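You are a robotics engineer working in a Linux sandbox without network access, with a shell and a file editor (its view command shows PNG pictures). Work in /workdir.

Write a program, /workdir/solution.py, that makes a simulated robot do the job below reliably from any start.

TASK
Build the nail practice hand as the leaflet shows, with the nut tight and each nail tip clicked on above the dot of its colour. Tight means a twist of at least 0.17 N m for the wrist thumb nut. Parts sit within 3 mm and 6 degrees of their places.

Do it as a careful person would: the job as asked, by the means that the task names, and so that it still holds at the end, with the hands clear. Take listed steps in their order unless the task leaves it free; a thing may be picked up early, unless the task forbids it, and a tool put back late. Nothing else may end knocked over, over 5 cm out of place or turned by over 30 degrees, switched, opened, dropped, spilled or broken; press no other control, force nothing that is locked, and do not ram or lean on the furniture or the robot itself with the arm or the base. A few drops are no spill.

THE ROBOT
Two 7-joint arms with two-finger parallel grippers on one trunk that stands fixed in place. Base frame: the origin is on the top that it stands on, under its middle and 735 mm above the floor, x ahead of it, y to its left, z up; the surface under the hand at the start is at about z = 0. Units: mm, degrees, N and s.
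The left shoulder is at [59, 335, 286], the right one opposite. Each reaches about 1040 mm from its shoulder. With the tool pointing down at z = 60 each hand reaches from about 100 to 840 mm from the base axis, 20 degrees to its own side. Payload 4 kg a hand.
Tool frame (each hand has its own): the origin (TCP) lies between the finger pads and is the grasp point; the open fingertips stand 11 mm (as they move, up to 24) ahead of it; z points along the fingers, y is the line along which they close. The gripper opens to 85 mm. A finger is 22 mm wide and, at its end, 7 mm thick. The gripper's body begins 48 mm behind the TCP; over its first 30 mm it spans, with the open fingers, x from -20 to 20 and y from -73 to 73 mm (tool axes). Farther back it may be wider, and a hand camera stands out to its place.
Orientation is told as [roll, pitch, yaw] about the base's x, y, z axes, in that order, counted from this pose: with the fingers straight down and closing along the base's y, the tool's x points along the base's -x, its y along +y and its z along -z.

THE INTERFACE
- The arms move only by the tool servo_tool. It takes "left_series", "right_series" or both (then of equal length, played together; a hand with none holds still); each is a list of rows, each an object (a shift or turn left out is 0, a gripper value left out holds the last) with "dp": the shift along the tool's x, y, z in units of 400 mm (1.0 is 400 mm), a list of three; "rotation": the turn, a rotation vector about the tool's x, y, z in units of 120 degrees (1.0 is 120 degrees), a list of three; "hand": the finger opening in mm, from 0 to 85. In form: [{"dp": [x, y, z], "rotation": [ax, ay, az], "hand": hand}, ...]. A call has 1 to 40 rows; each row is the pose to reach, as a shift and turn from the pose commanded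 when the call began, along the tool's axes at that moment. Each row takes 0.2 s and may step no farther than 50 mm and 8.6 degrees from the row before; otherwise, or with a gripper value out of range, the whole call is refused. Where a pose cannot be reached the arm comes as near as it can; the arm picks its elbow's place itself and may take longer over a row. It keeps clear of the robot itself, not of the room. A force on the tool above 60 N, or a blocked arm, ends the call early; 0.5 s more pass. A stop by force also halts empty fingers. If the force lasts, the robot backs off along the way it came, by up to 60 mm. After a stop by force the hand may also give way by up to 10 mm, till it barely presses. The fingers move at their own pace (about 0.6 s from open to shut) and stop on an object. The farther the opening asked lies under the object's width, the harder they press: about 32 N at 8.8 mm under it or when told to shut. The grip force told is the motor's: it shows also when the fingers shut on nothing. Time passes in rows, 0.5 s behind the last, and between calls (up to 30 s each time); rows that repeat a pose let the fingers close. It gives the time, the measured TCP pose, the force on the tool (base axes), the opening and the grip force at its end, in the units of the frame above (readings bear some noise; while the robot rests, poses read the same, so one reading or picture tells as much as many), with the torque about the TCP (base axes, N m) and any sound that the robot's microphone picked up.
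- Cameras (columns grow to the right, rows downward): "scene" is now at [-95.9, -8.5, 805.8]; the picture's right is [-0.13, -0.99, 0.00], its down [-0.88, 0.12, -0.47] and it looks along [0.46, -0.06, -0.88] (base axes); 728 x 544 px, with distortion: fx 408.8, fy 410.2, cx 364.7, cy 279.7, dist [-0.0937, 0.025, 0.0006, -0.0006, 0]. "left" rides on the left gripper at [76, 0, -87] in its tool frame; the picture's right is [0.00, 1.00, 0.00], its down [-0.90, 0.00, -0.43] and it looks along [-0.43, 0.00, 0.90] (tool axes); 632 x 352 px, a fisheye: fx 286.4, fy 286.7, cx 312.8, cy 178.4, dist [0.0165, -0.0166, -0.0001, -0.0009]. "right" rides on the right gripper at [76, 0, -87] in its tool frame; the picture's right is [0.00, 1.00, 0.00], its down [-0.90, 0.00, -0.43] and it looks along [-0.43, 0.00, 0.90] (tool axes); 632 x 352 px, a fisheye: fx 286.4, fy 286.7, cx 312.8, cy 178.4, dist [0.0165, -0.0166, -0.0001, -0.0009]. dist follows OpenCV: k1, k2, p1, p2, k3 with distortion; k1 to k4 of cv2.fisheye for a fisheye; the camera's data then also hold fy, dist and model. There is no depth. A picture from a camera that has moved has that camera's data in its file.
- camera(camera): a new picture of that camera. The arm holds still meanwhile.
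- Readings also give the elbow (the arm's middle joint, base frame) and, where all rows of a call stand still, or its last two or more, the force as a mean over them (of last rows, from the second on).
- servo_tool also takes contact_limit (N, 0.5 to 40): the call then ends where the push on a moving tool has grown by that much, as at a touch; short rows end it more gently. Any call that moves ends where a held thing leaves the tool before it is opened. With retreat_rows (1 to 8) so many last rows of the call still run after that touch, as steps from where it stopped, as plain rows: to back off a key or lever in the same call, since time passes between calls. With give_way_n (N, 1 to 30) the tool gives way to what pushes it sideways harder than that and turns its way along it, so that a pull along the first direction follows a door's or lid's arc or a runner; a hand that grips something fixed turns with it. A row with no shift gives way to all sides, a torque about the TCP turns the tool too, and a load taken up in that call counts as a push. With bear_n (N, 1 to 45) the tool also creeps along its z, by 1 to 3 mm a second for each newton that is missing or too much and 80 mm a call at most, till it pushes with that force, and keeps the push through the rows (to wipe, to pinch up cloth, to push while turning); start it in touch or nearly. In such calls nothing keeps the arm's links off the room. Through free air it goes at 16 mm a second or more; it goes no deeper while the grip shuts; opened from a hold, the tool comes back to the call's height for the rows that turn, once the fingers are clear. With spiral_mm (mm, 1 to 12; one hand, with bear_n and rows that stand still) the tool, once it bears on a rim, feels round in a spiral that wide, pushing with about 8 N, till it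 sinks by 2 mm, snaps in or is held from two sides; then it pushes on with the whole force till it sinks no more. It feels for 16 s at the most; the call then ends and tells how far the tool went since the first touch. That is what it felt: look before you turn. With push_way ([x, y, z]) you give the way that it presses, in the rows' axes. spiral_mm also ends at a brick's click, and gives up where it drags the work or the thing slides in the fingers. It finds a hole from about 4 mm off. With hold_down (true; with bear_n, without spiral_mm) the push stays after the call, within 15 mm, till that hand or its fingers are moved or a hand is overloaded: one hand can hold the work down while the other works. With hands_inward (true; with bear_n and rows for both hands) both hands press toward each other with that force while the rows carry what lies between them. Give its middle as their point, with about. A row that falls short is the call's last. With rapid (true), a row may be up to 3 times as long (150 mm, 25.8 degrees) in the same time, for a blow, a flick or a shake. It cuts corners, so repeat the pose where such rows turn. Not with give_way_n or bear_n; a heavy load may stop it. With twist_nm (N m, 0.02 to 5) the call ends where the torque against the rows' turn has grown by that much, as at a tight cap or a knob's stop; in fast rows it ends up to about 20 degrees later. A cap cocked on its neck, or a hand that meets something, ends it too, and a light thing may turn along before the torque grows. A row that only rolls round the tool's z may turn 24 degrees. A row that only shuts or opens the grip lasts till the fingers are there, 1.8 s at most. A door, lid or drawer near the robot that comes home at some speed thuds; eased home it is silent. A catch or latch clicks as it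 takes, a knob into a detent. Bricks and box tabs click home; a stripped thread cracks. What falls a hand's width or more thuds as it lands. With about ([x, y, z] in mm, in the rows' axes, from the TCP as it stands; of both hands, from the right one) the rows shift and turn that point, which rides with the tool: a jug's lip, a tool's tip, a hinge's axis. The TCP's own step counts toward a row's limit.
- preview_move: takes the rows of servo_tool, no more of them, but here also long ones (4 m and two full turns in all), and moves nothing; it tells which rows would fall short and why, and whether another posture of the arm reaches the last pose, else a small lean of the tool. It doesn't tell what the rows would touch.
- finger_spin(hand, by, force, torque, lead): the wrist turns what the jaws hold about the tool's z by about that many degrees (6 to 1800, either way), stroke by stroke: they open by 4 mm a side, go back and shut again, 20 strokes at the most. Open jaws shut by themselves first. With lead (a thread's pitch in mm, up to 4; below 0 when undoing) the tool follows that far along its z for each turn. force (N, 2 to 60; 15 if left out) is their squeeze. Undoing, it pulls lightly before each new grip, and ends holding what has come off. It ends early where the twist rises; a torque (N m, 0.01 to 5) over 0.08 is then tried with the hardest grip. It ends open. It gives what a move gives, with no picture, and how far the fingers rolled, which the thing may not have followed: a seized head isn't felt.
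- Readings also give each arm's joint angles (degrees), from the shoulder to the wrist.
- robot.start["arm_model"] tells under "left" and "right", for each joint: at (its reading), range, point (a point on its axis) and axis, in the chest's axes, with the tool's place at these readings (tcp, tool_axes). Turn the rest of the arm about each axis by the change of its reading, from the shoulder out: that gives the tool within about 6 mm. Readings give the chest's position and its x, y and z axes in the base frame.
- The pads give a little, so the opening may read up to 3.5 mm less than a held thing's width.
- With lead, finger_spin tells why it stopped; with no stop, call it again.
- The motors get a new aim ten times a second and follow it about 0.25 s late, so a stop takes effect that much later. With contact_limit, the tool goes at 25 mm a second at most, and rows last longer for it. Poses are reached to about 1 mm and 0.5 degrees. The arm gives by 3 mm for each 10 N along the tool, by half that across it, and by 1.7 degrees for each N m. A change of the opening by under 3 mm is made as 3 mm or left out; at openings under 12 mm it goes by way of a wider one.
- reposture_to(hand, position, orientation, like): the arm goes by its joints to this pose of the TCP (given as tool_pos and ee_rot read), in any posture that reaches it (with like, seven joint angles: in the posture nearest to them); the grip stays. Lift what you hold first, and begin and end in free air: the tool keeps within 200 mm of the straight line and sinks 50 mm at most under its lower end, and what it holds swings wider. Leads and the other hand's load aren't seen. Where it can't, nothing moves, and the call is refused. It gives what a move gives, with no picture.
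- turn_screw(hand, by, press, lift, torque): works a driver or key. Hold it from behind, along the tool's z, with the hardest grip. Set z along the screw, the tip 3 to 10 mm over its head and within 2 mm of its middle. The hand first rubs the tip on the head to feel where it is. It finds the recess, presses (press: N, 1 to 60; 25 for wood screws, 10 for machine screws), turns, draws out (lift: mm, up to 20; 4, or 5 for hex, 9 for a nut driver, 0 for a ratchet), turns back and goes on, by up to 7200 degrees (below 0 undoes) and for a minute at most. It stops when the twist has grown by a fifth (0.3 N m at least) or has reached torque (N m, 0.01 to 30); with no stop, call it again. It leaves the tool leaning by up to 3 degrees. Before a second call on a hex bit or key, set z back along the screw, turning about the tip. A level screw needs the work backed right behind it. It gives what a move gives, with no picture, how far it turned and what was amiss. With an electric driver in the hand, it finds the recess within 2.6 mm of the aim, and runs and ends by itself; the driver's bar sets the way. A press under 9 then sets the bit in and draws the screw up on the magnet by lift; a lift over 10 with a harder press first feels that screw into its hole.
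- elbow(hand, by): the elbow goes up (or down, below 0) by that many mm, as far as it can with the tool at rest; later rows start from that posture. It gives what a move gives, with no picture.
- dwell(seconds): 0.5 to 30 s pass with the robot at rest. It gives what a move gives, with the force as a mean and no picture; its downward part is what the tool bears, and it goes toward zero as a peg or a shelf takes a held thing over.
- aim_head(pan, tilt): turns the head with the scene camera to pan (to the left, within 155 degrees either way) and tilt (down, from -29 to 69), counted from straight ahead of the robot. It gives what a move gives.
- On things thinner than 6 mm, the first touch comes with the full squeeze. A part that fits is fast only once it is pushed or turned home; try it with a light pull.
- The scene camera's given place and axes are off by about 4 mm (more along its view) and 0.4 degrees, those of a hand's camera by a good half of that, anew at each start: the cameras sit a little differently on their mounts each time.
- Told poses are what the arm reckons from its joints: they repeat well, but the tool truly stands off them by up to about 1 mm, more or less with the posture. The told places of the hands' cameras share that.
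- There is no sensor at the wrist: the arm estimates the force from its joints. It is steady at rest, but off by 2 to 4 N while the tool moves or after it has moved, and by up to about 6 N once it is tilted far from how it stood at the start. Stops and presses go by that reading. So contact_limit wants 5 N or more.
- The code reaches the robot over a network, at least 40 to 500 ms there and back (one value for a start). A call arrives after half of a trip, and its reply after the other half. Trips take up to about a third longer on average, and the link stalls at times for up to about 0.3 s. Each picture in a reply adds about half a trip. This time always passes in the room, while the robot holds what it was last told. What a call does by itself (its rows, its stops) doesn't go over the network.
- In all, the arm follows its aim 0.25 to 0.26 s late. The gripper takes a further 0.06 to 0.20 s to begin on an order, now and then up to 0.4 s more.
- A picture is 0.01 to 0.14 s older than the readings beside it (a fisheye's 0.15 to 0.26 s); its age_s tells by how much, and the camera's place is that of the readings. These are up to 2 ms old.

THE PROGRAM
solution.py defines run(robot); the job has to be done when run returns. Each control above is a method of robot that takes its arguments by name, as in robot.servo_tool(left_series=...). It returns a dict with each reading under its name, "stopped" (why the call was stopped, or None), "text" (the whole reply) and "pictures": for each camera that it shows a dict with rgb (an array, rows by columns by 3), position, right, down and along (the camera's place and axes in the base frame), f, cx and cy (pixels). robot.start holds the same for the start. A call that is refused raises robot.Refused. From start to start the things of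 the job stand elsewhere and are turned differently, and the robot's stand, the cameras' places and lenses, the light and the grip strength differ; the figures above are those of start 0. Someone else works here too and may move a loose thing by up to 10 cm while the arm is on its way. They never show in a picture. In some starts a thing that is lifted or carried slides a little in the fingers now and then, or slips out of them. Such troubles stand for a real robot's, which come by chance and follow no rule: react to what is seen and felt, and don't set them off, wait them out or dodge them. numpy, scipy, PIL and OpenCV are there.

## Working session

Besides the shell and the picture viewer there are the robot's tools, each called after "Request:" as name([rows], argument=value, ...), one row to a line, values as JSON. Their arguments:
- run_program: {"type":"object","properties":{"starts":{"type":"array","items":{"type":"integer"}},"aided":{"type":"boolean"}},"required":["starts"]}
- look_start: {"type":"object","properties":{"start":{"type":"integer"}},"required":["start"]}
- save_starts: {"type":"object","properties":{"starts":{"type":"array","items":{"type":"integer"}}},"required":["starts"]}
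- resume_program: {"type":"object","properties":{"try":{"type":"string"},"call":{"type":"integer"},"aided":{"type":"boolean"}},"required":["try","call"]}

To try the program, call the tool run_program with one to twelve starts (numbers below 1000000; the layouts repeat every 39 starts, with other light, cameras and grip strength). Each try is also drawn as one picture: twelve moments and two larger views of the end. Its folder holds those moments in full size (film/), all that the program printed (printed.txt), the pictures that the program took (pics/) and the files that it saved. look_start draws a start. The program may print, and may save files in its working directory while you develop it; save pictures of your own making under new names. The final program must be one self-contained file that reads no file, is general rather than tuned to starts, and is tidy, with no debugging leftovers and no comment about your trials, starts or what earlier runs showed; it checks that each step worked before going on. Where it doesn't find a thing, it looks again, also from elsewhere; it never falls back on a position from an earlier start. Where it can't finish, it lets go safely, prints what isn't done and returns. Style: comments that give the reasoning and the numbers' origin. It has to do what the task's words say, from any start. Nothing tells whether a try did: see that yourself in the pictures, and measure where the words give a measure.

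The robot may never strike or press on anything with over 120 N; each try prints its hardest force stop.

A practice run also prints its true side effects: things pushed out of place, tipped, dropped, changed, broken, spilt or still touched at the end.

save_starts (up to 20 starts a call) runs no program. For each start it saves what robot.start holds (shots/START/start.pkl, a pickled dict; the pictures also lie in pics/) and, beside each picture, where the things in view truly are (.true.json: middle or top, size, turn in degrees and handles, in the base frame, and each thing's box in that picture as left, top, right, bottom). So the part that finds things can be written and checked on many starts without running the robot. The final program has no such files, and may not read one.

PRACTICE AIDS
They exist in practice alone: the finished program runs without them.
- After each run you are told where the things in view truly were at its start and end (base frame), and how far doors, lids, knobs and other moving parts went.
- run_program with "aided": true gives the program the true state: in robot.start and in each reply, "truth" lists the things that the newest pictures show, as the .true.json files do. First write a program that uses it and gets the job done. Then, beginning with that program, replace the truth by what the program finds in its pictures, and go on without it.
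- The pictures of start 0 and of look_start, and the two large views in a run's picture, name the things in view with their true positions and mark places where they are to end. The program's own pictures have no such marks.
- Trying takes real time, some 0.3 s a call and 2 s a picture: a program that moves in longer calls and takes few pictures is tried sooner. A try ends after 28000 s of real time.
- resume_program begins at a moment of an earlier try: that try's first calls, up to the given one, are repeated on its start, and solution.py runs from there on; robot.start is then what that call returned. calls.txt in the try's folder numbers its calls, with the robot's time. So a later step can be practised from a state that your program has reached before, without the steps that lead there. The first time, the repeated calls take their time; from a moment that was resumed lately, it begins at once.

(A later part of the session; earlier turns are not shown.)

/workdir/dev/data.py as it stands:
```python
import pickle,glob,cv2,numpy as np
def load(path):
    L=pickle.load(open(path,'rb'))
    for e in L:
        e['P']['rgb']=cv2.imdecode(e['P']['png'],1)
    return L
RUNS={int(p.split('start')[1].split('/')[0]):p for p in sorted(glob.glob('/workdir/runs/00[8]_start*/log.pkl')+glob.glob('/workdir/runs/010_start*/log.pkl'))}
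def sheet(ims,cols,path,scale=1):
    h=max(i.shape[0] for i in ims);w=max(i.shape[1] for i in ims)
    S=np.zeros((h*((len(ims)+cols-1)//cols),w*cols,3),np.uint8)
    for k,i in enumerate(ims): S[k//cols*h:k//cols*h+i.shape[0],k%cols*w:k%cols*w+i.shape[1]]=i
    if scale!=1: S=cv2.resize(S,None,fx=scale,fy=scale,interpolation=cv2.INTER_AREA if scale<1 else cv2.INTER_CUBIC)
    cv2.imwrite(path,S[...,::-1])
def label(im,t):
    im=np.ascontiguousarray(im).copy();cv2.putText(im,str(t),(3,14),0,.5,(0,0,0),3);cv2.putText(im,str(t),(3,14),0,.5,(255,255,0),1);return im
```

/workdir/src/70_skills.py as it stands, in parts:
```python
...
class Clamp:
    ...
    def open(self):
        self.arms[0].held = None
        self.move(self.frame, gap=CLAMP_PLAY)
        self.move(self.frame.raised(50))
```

View /workdir/tmp/s.png

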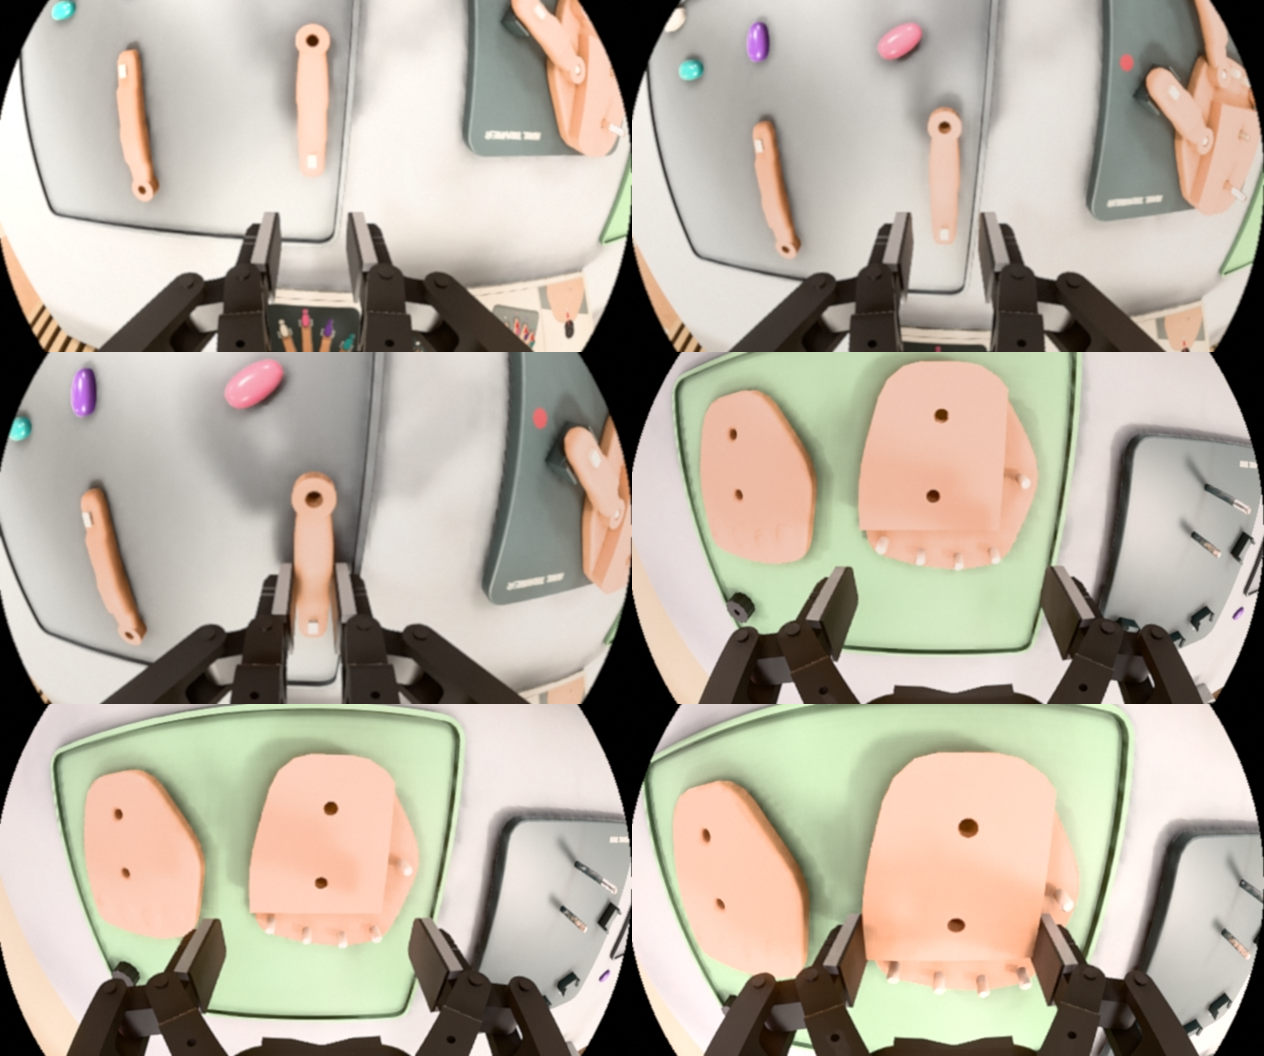

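```bash
cd /workdir; cat dev/lib.py dev/wrap.py | cut -c1-220; cat src/25_parts.py
```

```text
import sys,glob;sys.path.insert(0,'/workdir/dev')
for _f in sorted(glob.glob('/workdir/src/[0-8]*.py')): exec(compile(open(_f).read(),_f,'exec'))
from data import *
import pickle,os
def tpose(t): return flat(t['centre'][0],t['centre'][1],t['foot_top_z'][0],t['yaw'])
def toolpose(e):
    s=e['cam'];r=e['read'];return Pose(r[s+'_tool_pos'],Rotation.from_euler('xyz',r[s+'_ee_rot'],degrees=True).as_matrix()@FINGERS_DOWN)
MOUNT=pickle.load(open('/workdir/tmp/mount.pkl','rb')) if os.path.exists('/workdir/tmp/mount.pkl') else {}
def pic(e,s=None):
    b=[] if e['cam']=='scene' else [(toolpose(e),jaw_solids(e['read'][e['cam']+'_opening']))]
    return Picture(e['P'],MOUNT.get((s,e['cam']),np.zeros(6)),b)
def crop(p,centre,half,zoom,edges=(),pose=None,pts=()):
    c=p.pixels(np.asarray(centre,float));h=half/p.scale_at(np.asarray(centre,float));z=zoom/(2*h)
    M=np.array([[z,0,zoom/2-z*c[0]],[0,z,zoom/2-z*c[1]]]);im=cv2.warpAffine(p.rgb,M,(zoom,zoom),flags=cv2.INTER_CUBIC).clip(0,255).astype(np.uint8)
    def dot(uv,col):
        for q in (uv*z+M[:,2]).reshape(-1,2): cv2.circle(im,tuple(int(v) for v in q*16),16,col,-1,cv2.LINE_AA,4)
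    for e in edges:
        if e.picture is p:
            dot(p.pixels(pose.out(e.points)),(0,0,255));dot(e.found[e.weights>.3],(0,200,0))
    for q in pts: dot(p.pixels(q),(255,0,255))
    return im
def loadlog(run):
    L=pickle.load(open(f'/workdir/runs/{run}/log.pkl','rb'))
    for n,k,r in L:
        for P in (r.get('pictures') or {}).values(): P['rgb']=cv2.imdecode(P['png'],1)
    return L
def logpics(L,mounts=None):
    out=[];read=L[0][2]
    for i,(n,k,r) in enumerate(L):
        if 'left_tool_pos' in r: read=r
        if n=='camera' and 'pictures' in r:
            cam=k['camera'];e={'cam':cam,'read':read,'P':r['pictures'][cam]}
            b=[] if cam=='scene' else [(toolpose(e),jaw_solids(read[cam+'_opening']))]
            out.append((i,cam,Picture(e['P'],(mounts or {}).get(cam,np.zeros(6)),b),r.get('truth'),read))
    return out


# ---- dev wrapper: records every call ----
import pickle as _pk, time as _tm, traceback as _tb
KIND={'palm piece':'palm','hand back piece':'back','wrist thumb nut':'nut','practice thumb':'thumb','practice finger':'finger','practice long finger':'long finger','practice little finger':'little finger',**{c+' nail tip
def tpose(t): return flat(t['centre'][0],t['centre'][1],t['foot_top_z'][0],t['yaw'])
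class _Rec:
    def __init__(s,robot):
        s.r=robot;s.start=robot.start;s.Refused=robot.Refused;s.log=[];s.truth=robot.start.get('truth');s.keep('start',{},robot.start)
    def keep(s,name,kw,r):
        r=dict(r)
        if r.get('pictures'): r['pictures']={c:{**{k:v for k,v in P.items() if k!='rgb'},'png':cv2.imencode('.png',P['rgb'])[1]} for c,P in r['pictures'].items()}
        if r.get('truth'): s.truth=r['truth']
        s.log.append((name,kw,r))
    def __getattr__(s,name):
        def f(**kw):
            if len(s.log)>1150: raise SystemError("dev cap")
            try: r=getattr(s.r,name)(**kw)
            except s.Refused as e:
                s.log.append((name,kw,{'refused':str(e)}));print('REFUSED',name,e);raise
            s.keep(name,kw,r)
            extra=[l for l in r['text'].split('\n') if not l.startswith(('t:','left_','right_','chest','head pan','truth','left joints allow','right joints allow')) and 'stops so far' not in l and 'hardest press' not in 
            if extra and name!='camera': print(f'  [{len(s.log)-1}]',name,' / '.join(extra)[:400])
            return r
        return f
_run=run
def run(robot):
    global REC
    REC=rec=_Rec(robot);t0=_tm.time();np.set_printoptions(precision=1,suppress=True,linewidth=160)
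    try: _run(rec)
    except Exception: print(_tb.format_exc())
    finally:
        print('calls',len(rec.log),'real',round(_tm.time()-t0),'cpu',round(_tm.process_time()),'t',[r['t'] for _,_,r in rec.log if 't' in r][-1]);_pk.dump(rec.log,open('log.pkl','wb'))


# --------------------------------------------------------------------------
# The kit, as measured in calibrated pictures. Each frame has its origin under the part's middle;
# fingers and nail tips point along -y.
# --------------------------------------------------------------------------
SKIN, HOLE, WHITE = (1.07, -0.43, -0.43), (-0.3, -0.1, 0.0), (-0.4, 0.0, 0.7)
DARK, GREEN = (-0.1, -0.3, -0.1), (-0.6, 1.0, -0.4)

HAND_OUTLINE = np.array([
    (21.8, 52.9), (9.8, 59.0), (-14.1, 59.1), (-21.9, 57.3), (-29.8, 50.5), (-34.0, 41.8), (-38.6, 28.6),
    (-46.0, 0.1), (-48.4, -24.8), (-48.3, -40.7), (-44.7, -46.5), (-40.0, -49.8), (-20.1, -55.8), (6.9, -59.2),
    (29.9, -54.5), (36.1, -48.3), (43.3, -28.3), (49.8, -2.0), (47.9, 9.0), (39.2, 26.6), (29.4, 42.5)])
BLOCK_OUTLINE = np.vstack([HAND_OUTLINE[:8], [(-48.6, -25.8), (26.9, -25.8), (26.9, 46.6)]])
PIN_HOLES = np.array([(-8.2, -6.8), (-4.2, 33.1)])  # in palm and back alike; the second takes the stud
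LEDGE, BLOCK_TOP, BACK_TOP = 12.0, 24.0, 12.0  # the fingers lie on the palm's ledge, the back on its block
PEG_TOP, RING_TOP, NAIL_BED, TENON_TOP = 23.5, 10.0, 10.5, 12.0
RING_FROM_END, TENON_FROM_END, SOCKET = 8.2, 12.6, 4.0  # the socket lies off the tip's middle, to its blunt end

FINGER_SIZES = {"thumb": (71.0, 21.7), "finger": (89.1, 17.6), "long finger": (103.1, 17.8),
                "little finger": (75.0, 15.4)}
# From the thumb to the little finger: kind, peg on the palm, direction, dot on the rest.
DIGITS = [("thumb", (38.7, 0.1), 55.9, (85.7, 6.8)), ("finger", (26.7, -44.9), 20.9, (46.7, -81.4)),
          ("long finger", (5.7, -48.9), 5.9, (4.6, -104.7)), ("finger", (-16.3, -45.9), -9.1, (-42.1, -87.1)),
          ("little finger", (-38.3, -38.8), -26.1, (-83.0, -59.6))]
# Middle and spread of each colour's hue under all sorts of light; white has none.
HUES = {"red": (1.5, 7.5), "pink": (329.0, 25.0), "purple": (279.0, 25.0), "teal": (176.0, 20.0)}
TIPS = [f"{colour} tip" for colour in (*HUES, "white")]
LARGE = ["palm", "back"]
KIT = ["palm", *(kind for kind, *_ in DIGITS), "back", "nut", *TIPS]

REST_SIZE, REST_TOP, GUIDE_TOP, STUD_TOP = (196.0, 232.0), 14.0, 47.0, 62.0
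PALM_ON_REST = flat(-11.7, 46.5, REST_TOP)
TRAY_SIZE, TRAY_FLOOR, TRAY_RIM = (280.0, 240.0), 4.0, 9.0

# The leaflet stands like an easel. Its print, in brightness 0 to 9, in squares of 20 mm from the top down:
LEAFLET_PRINT = """777777777777777999998 899757998778998799987 998999999999999999897 832369766897677986787
                   511268555785557866667 643487656887669866688 899978888999999988888 899757999999999856558
                   999999888996555525328 985799676673324635328 777887555875438622217 877778887999999622337"""
LEAFLET_FOOT, LEAFLET_SLOPE, LEAFLET_TOP = -96.0, 0.64, 265.0


def ring_of(kind):
    return np.array([0.0, FINGER_SIZES[kind][0] / 2 - RING_FROM_END, 0.0])


def tenon_of(kind):
    return np.array([0.0, TENON_FROM_END - FINGER_SIZES[kind][0] / 2, 0.0])


def finger_shape(kind):
    length, width = FINGER_SIZES[kind]
    ring, tenon, end = ring_of(kind)[1], tenon_of(kind)[1], -length / 2

    def section(y, breadth, height):
        return [(side * across * breadth / 2, y, up * height) for side in (1, -1)
                for across, up in ((0.87, 0.0), (1.0, 0.57), (0.68, 0.85), (0.25, 1.0))]

    knuckles = ring - 12.5 - 0.15 * length, ring + 14.2 - 0.56 * length
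    return [Solid(prism(circle(0, ring, 0, 9.2), 0, RING_TOP), SKIN),
            Solid(section(ring - 6, 12.3 + 0.16 * width, 10.3) + section(knuckles[0], width, 16.3)
                  + section(knuckles[1], 0.98 * width, 16.5) + section(end + 18, 0.91 * width, 11.3), SKIN),
            Solid(section(end + 18, 0.91 * width, 11.0) + section(end + 7, 0.86 * width, NAIL_BED)
                  + section(end + 2, 0.7 * width, 9.0) + section(end, 0.43 * width, 6.5), SKIN),
            Solid(circle(0, ring, RING_TOP, 3.3), HOLE, 2.0),
            Solid(prism(oblong(0, tenon, 5.1, 8.1), TENON_TOP - 0.5, TENON_TOP), WHITE, 2.0)]


def tip_shape(tint):
    """An egg, blunt toward the knuckle, with upright sides under a dome."""
    half = [(1.3, 12.2), (3.4, 11.5), (5.2, 9.65), (6.6, 6.1), (7.1, 1.0), (6.55, -4.05), (5.3, -8.1),
            (3.85, -10.65), (1.65, -12.2)]
    return [Solid([(side * x * across, y * along, z) for x, y in half for side in (1, -1) for across, along, z in
                   ((0.98, 0.98, 0.0), (1.0, 1.0, 4.8), (0.8, 0.88, 6.6), (0.3, 0.5, 8.0))], tint)]


def rest_shape():
    solids = [Solid(prism(oblong(0, 0, *REST_SIZE, 16), 0, REST_TOP), DARK, 0.5)]
    solids += [Solid(circle(*dot, REST_TOP, 5.0), OWN, 2.0) for *_, dot in DIGITS]
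    for kind, _, direction, dot in DIGITS:  # a cradle with two cheeks lies 21 mm short of each dot
        cradle = prism(oblong(0, 21, FINGER_SIZES[kind][1] + 7, 14), REST_TOP, REST_TOP + LEDGE + 6)
        solids.append(Solid(flat(*dot, 0, direction).out(cradle)))
    return solids + [Solid(PALM_ON_REST.out(prism(circle(*hole, 0, 3.0, 8), 0, top - REST_TOP)))
                     for hole, top in zip(PIN_HOLES, (GUIDE_TOP, STUD_TOP))]


def rim_shape():
    width, length = TRAY_SIZE
    bars = [oblong(side * (width / 2 - 2.5), 0, 5, length - 12) for side in (1, -1)]
    bars += [oblong(0, side * (length / 2 - 2.5), width - 12, 5) for side in (1, -1)]
    bars += [circle(a * (width / 2 - 8), b * (length / 2 - 8), 0, 6, 8) for a in (1, -1) for b in (1, -1)]
    return [Solid(prism(bar, 0, TRAY_RIM)) for bar in bars]


SHAPES = {
    "rest": rest_shape(),
    "rim": rim_shape(),
    "robot": [*(Solid(prism(circle(60, y, 0, 62, 12), 0, 330)) for y in (-330, 330)),  # the arms' posts and the mast
              Solid(prism(circle(0, 0, 0, 55, 12), 0, 62)), Solid(prism(oblong(10, 0, 140, 56), 60, 114))],
    **{kind: [Solid(prism(oblong(0, 0, *TRAY_SIZE, 12), 0, TRAY_RIM), tint)]
       for kind, tint in (("green tray", GREEN), ("grey tray", DARK))},
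    "leaflet": [Solid([(x, y, z) for x in (-210, 210) for y, z in (
        (LEAFLET_FOOT, 0), (LEAFLET_FOOT + LEAFLET_SLOPE * LEAFLET_TOP, LEAFLET_TOP), (100, LEAFLET_TOP), (100, 0))])],
    "palm": [Solid(prism(HAND_OUTLINE, 0, LEDGE), SKIN), Solid(prism(BLOCK_OUTLINE, 0, BLOCK_TOP), SKIN),
             *(Solid(circle(*hole, BLOCK_TOP, 3.3), HOLE, 2.0) for hole in PIN_HOLES),
             *(Solid(np.vstack([prism(circle(*peg, 0, 2.85, 12), LEDGE, PEG_TOP - 1.5),
                                circle(*peg, PEG_TOP, 1.9, 12)]), WHITE) for _, peg, *_ in DIGITS)],
    "back": [Solid(prism(HAND_OUTLINE, 0, BACK_TOP), SKIN),
             *(Solid(circle(*hole, BACK_TOP, 3.3), HOLE, 2.0) for hole in PIN_HOLES)],
    "stud": [Solid(np.vstack([circle(0, 0, 0, 3.5), circle(0, 0, 12.0, 2.6)]), HOLE)],  # where it stands out of the back
    "nut": [Solid(prism(circle(0, 0, 0, 12.2), 0, 14.0), DARK), Solid(circle(0, 0, 14.0, 3.15), HOLE, 2.0)],
    **{kind: finger_shape(kind) for kind in FINGER_SIZES},
    **{kind: tip_shape(ANY if kind == "white tip" else OWN) for kind in TIPS},
}


@dataclass(eq=False)
class Part:
    kind: str
    pose: Pose  # in the base frame; of a held part in the tool's
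    score: float = 1.0  # how well it matched when it was last seen
    either_way: bool = True  # a nail tip's ends are nearly alike, so a closer look may turn it round
    overturned: bool = False  # a tip that has fallen may lie on its dome; its pose is still told as if it were upright


@dataclass(eq=False)
class Seat:
    """A part's place on the hand."""
    kind: str
    pose: Pose  # in the rest's frame
    base: "Seat"  # the part that carries it; None for the rest's own pins
    focus: np.ndarray  # the points that have to be in sight for fitting it, in the part's frame
    depth: float  # how far pin or peg enter it
    fast: bool = False  # the part is on, and tight or clicked if it has to be


@functools.cache
def points_of(kind):
    return np.vstack([solid.points for solid in SHAPES[kind]])


@functools.cache
def footprint(kind):
    """Points round a part's outline, at a height that meets the rims and all other parts."""
    corners = points_of(kind)[:, :2]
    corners = corners[ConvexHull(corners).vertices]
    rim = np.vstack([np.linspace(a, b, int(np.linalg.norm(b - a) / 7) + 1, endpoint=False)
                     for a, b in zip(corners, np.roll(corners, -1, 0))])
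    return np.c_[rim, np.full(len(rim), 4.5)]
```

```bash
cd /workdir; cat src/20_vision.py
```

```text
# --------------------------------------------------------------------------
# Seeing: pictures, and fitting a known shape to the edges in them
# --------------------------------------------------------------------------
OWN = (0, 0, 0)  # as a tint: whatever tells the piece's own colour from its surroundings
ANY = (1, 1, 1)  # as a tint: any change from the surroundings, for a white thing on white with shaded sides


class Solid:
    """A convex piece of a thing, given by points; a flat one is a mark on a face (a hole, a dot).

    `tint` holds the weights of red, green and blue whose sum rises on stepping into its outline;
    pieces of one tint merge into one outline. Without a tint it only hides what lies behind it.
    """

    def __init__(self, points, tint=None, weight=1.0):
        self.points, self.tint, self.weight = np.array(points, float), tint, weight
        self.planes = None
        if np.ptp(self.points[:, 2]) > 0:
            hull = ConvexHull(self.points)
            self.points, self.planes = self.points[hull.vertices], np.unique(hull.equations.round(6), axis=0)
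        self.low, self.high = self.points.min(0), self.points.max(0)

    def distance(self, points):
        """Below zero inside; rather too small off the corners."""
        return (points @ self.planes[:, :3].T + self.planes[:, 3]).max(1)

    def rim(self, eye, spacing):
        """Points along the outline as seen from `eye`, and the outline's outward normals in space."""
        rays = self.points - eye
        axis = rays.mean(0) / np.linalg.norm(rays.mean(0))
        across = np.cross(axis, np.eye(3)[np.argmin(np.abs(axis))])
        seen = (rays @ np.stack([across, np.cross(axis, across)], 1)) / (rays @ axis)[:, None]
        corners = self.points[cv2.convexHull(np.float32(1000 * seen), returnPoints=False)[:, 0]]
        sides = np.roll(corners, -1, 0) - corners
        normals = np.cross(sides, corners - eye)
        lengths = np.linalg.norm(normals, axis=1)
        normals /= lengths[:, None] + 1e-9
        normals *= np.sign(np.sum(normals * (corners - self.points.mean(0))))
        ends = np.cumsum(lengths) / np.linalg.norm(rays.mean(0))
        count = max(int(ends[-1] / spacing), 12)
        along = (np.arange(count) + 0.5) * ends[-1] / count
        k = np.searchsorted(ends, along)
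        share = 1 - (ends[k] - along) / np.diff(ends, prepend=0)[k]
        return corners[k] + share[:, None] * sides[k], normals[k]

    def crossed(self, eye, points, behind=False, margin=0.0):
        """Whether it lies between the eye and each point; with `behind`, anywhere on that line of sight."""
        if self.planes is None:
            return np.zeros(len(points), bool)
        height = self.planes[:, :3] @ eye + self.planes[:, 3] - margin
        slope = (points - eye) @ self.planes[:, :3].T
        cuts = -height / np.where(np.abs(slope) < 1e-9, 1e-9, slope)
        enters = np.where(slope < 0, cuts, 0).max(1)
        leaves = np.where(slope >= 0, cuts, np.inf).min(1)
        return (enters < leaves) & (behind | (enters < 1 - (1.0 + 2 * margin) / np.linalg.norm(points - eye, axis=1)))


def circle(x, y, z, radius, count=24):
    return np.array([(x, y, z) + radius * toward(angle) for angle in np.arange(count) * 360 / count])


def prism(outline, bottom, top):
    return np.array([(x, y, z) for x, y, *_ in outline for z in (bottom, top)])


def oblong(x, y, width, length, corner=0.0):
    """Outline of a rectangle with rounded corners."""
    arcs = np.array([toward(angle)[:2] for angle in range(9, 360, 18)])
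    return (x, y) + corner * arcs + np.sign(arcs) * (width / 2 - corner, length / 2 - corner)


def jaw_solids(opening):
    """The jaws as the hand camera sees them, in the tool frame."""
    tip, inner = fingertip_reach(opening), opening / 2
    pad = [(x, inner + y, tip - z) for x in (-11, 11) for y, z in ((0, 0), (7.5, 0), (0, 39), (13, 39))]
    link = [(x, y, z) for x in (-19, 19) for y, z in
            ((inner + 2, tip - 40), (inner + 30, tip - 48), (8, -85), (70, -85))]
    return [Solid(np.array(points) * (1, side, 1)) for points in (pad, link) for side in (1, -1)]


class Picture:
    """A picture with its camera. `blinds` are (pose, solids) of things known to block the view."""

    def __init__(self, data, mount=np.zeros(6), blinds=()):
        self.rgb, self.blinds = np.float32(data["rgb"]), list(blinds)
        self.focal, self.centre = np.array([data["f"], data["fy"]]), np.array([data["cx"], data["cy"]])
        self.bend, self.fisheye = np.array(data["dist"]), data["model"] == "fisheye"
        axes = Rotation.from_matrix(np.array([data["right"], data["down"], data["along"]]).T)
        self.told = Pose(data["position"], axes.as_matrix())
        self.remount(mount)

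    def remount(self, mount):
        self.camera = self.told * flat(0, 0, 0).nudged(mount)

    def behind(self, blinds):
        """The same picture with more things in the way."""
        twin = copy.copy(self)
        twin.blinds = self.blinds + list(blinds)
        return twin

    def without(self, solids):
        """The same picture, for looking at a thing that is among its blinds."""
        twin = copy.copy(self)
        twin.blinds = [blind for blind in self.blinds if blind[1] is not solids]
        return twin

    def pixels(self, points):
        q = self.camera.into(points)
        off_axis = np.hypot(q[..., 0], q[..., 1]) + 1e-9
        angle = np.minimum(np.arctan2(off_axis, q[..., 2]), 1.3)
        if self.fisheye:
            radius = angle * np.polyval(np.r_[self.bend[::-1], 1], angle ** 2)
        else:  # the tangential terms shift by under a pixel and are left out
            radius = np.tan(angle) * np.polyval(np.r_[self.bend[[4, 1, 0]], 1], np.minimum(np.tan(angle) ** 2, 2))
        return q[..., :2] * (radius / off_axis)[..., None] * self.focal + self.centre

    def colours(self, pixels):
        """Colours at a two-dimensional array of pixel places."""
        return cv2.remap(self.rgb, np.float32(pixels), None, cv2.INTER_LINEAR, borderMode=cv2.BORDER_REPLICATE)

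    def frames(self, pixels, margin=3):
        inside = ((pixels > margin) & (pixels < np.array(self.rgb.shape[1::-1]) - 1 - margin)).all(-1)
        if self.fisheye:  # black beyond the lens's circle
            inside &= np.linalg.norm(pixels - self.centre, axis=-1) < 308 - margin
        return inside

    def shows(self, points, margin=1.5):
        clear = self.frames(self.pixels(points))
        for pose, solids in self.blinds:
            for solid in solids:
                clear &= ~solid.crossed(pose.into(self.camera.p), pose.into(points), margin=margin)
        return clear

    def scale_at(self, point):
        """Millimetres a pixel."""
        return np.linalg.norm(point - self.camera.p) / self.focal[0]


class TopView:
    """A picture laid out on a level square: x along the columns, y along the rows."""

    def __init__(self, picture, centre, size, step):
        self.step, self.corner = step, np.array(centre, float) - (size / 2, size / 2, 0)
        count = int(size / step) + 1
        pixels = picture.pixels(self.place(np.stack(np.meshgrid(np.arange(count), np.arange(count)), -1)))
        self.rgb = picture.colours(pixels)
        coarse = np.arange(0, count + 5, 6)  # hidden parts are found on a coarser grid, to save time
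        places = self.place(np.stack(np.meshgrid(coarse, coarse), -1))
        shown = picture.shows(places.reshape(-1, 3)).reshape(places.shape[:2])
        self.shown = np.kron(shown, np.ones((6, 6), bool))[3:count + 3, 3:count + 3] & picture.frames(pixels)

    def place(self, cells):
        cells = np.asarray(cells, float)
        return self.corner + self.step * np.concatenate([cells, 0 * cells[..., :1]], -1)

    def cell(self, points):
        return (np.asarray(points)[..., :2] - self.corner[:2]) / self.step

    def blurred(self, image, width):
        return cv2.GaussianBlur(np.float32(image), (0, 0), width / self.step)


@dataclass
class Edges:
    """Points of a shape's outline and the edges found next to them in one picture."""
    picture: Picture
    points: np.ndarray  # in the shape's frame
    found: np.ndarray  # pixels
    normals: np.ndarray  # outward, in the picture
    weights: np.ndarray  # 0 where there is no edge
    pieces: np.ndarray  # which solid each point belongs to
    hidden: int  # how many more points are out of sight

    def misses(self, pose):
        return np.sum((self.picture.pixels(pose.out(self.points)) - self.found) * self.normals, 1)


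def find_edges(picture, solids, pose, reach):
    """Look up to `reach` pixels to both sides of the outline for a step in each piece's tint."""
    eye, scale = pose.into(picture.camera.p), picture.scale_at(pose.p)
    points, outward, pieces = [], [], []
    for k, solid in enumerate(solids):
        if solid.tint is not None:
            rim, normals = solid.rim(eye, max(3 * scale, np.ptp(solid.points) / 25))
            free = np.ones(len(rim), bool)
            for other in solids:
                if other is not solid:
                    merges = other.tint == solid.tint
                    free &= ~other.crossed(eye, rim + merges * scale * normals, behind=merges)
            points.append(rim[free])
            outward.append(normals[free])
            pieces += [k] * free.sum()
    points, outward, pieces = np.vstack(points), np.vstack(outward), np.array(pieces, int)
    shown = picture.shows(pose.out(points), margin=1.0 + scale)
    points, outward, pieces = points[shown], outward[shown], pieces[shown]
    if len(points) < 6:
        return None
    pixels = picture.pixels(pose.out(points))
    normals = picture.pixels(pose.out(points + 0.1 * outward)) - pixels
    normals /= np.linalg.norm(normals, axis=1, keepdims=True)
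    offsets = np.arange(-round(reach) - 2, round(reach) + 2.1, 0.5)
    lines = pixels[:, None] + offsets[:, None] * normals[:, None]
    sideways = normals[:, None, ::-1] * (1, -1)
    colours = sum(picture.colours(lines + k * sideways) for k in (-1, 0, 1)) / 3
    tints = np.array([solids[k].tint for k in pieces], float)
    for k in set(pieces):
        if solids[k].tint == OWN:
            its = pieces == k
            inner = picture.pixels(pose.out((points[its] + solids[k].points.mean(0)) / 2))
            contrast = np.median(picture.colours(inner[None])[0], 0) - colours[its, -3:].mean(1)
            contrast -= 0.94 * contrast.mean(1, keepdims=True)  # shade changes brightness more than hue
            tints[its] = contrast / (np.linalg.norm(contrast, axis=1, keepdims=True) + 0.5)
    signal = np.einsum("nsc,nc->ns", colours, tints)
    if solids[0].tint == ANY:
        change = colours - colours[:, -3:].mean(1, keepdims=True)
        change -= 0.85 * change.mean(2, keepdims=True)
        signal = 200 * np.log1p(np.linalg.norm(change, axis=2) / 30)
    fall = -2 * ndimage.gaussian_filter1d(signal, 1.5, order=1, mode="nearest")
    peaks = (fall >= np.roll(fall, 1, 1)) & (fall > np.roll(fall, -1, 1)) & (np.abs(offsets) <= reach + 1)
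    liking = np.where(peaks, fall, 0) * np.exp(-0.5 * (offsets / reach) ** 2)
    k, n = np.clip(liking.argmax(1), 1, len(offsets) - 2), np.arange(len(points))
    before, peak, after = fall[n, k - 1], fall[n, k], fall[n, k + 1]
    place = offsets[k] + 0.25 * (after - before) / np.maximum(2 * peak - before - after, 1e-3)
    # Tints are scaled so that grain makes steps of about 1 a pixel, and clear edges 5 or more.
    weights = np.clip((peak - 1.5) / 4, 0, 1) * peaks[n, k] * [solids[k].weight for k in pieces]
    return Edges(picture, points, pixels + place[:, None] * normals, normals, weights, pieces, int((~shown).sum()))


@dataclass
class Fit:
    pose: Pose
    match: float = 0.0  # share of the visible outline that lies on an edge, 0 to 1
    seen: float = 0.0  # share of the outline that is visible
    scatter: float = 1.0  # of the edges about the outline, in pixels
    edges: list = field(default_factory=list)


def fit(pictures, solids, guess, spread, reach=4.0, axes=np.eye(3)):
    """Shift and turn a shape until its outline lies on the edges of the pictures.

    `spread` tells how far it may be from the guess (3 shifts and 3 turns, along `axes`);
    `reach` (mm) how far from the outline edges are looked for at first.
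    """
    # Bright colours bleed outward by up to a pixel, so each tint's outline may also swell as a whole.
    tints = sorted({solid.tint for solid in solids if solid.tint is not None})
    spread = np.r_[np.maximum(spread, 1e-3), [0.25] * len(tints)]

    def moved(step):
        return guess.nudged(np.r_[axes @ step[:3], axes @ step[3:6]])

    step = np.zeros(len(spread))
    for share in (1.0, 1.0, 0.6, 0.3, 0.0, 0.0):
        reaches = [max(share * reach / picture.scale_at(guess.p), 2.0) for picture in pictures]
        sets = [find_edges(picture, solids, moved(step), r) for picture, r in zip(pictures, reaches)]
        sets = [edges for edges in sets if edges]
        if not sets:
            return Fit(guess)
        weights = np.concatenate([edges.weights for edges in sets])
        pieces = [solids[k] for edges in sets for k in edges.pieces]
        swells = np.array([6 + tints.index(piece.tint) for piece in pieces])

        def misses(step):
            pose = moved(step)
            return np.concatenate([edges.misses(pose) for edges in sets]) + step[swells]

        miss = misses(step)
        slopes = np.stack([misses(step + 0.05 * e) - miss for e in np.eye(len(step))], 1) / 0.05
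        for _ in range(3):  # Gauss-Newton; an edge far from the others' consensus counts less and less
            trust = weights / (1 + (miss / (0.5 * max(reaches))) ** 2) ** 2
            step = step - np.linalg.solve((slopes.T * trust) @ slopes + np.diag(spread ** -2.0),
                                          (slopes.T * trust) @ miss + step / spread ** 2)
            miss = misses(step)
    return Fit(moved(step), match=weights @ np.exp(-0.5 * miss ** 2) / sum(piece.weight for piece in pieces),
               seen=len(pieces) / (len(pieces) + sum(edges.hidden for edges in sets)),
               scatter=np.sqrt((weights @ np.minimum(miss ** 2, 0.5) + 0.5) / (weights.sum() + 1)), edges=sets)
```

```bash
cd /workdir; cat > dev/sheet.py <<'E'
# sheet.py RUN:call RUN:call ...  -> tmp/s.png (first picture at or after each call)
from lib import *
ims=[];cache={}
for a in sys.argv[1:]:
    run,c=a.split(':');L=cache.get(run) or cache.setdefault(run,pickle.load(open(f'/workdir/runs/{run}/log.pkl','rb')))
    i=next(i for i in range(int(c),len(L)) if L[i][0]=='camera' and L[i][1]['camera']!='scene')
    im=cv2.imdecode(list(L[i][2]['pictures'].values())[0]['png'],1);cv2.putText(im,f'{run}:{i}',(5,15),0,.5,(255,0,0),1);ims.append(im)
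if len(ims)%2: ims.append(0*ims[0])
cv2.imwrite('/workdir/tmp/s.png',np.vstack([np.hstack(ims[k:k+2]) for k in range(0,len(ims),2)])[...,::-1])
E
cd dev; python3 sheet.py 026_start5:234 026_start5:239 026_start1:100 026_start23:180 026_start23:282 026_start23:66
```

```text
(no output)
```

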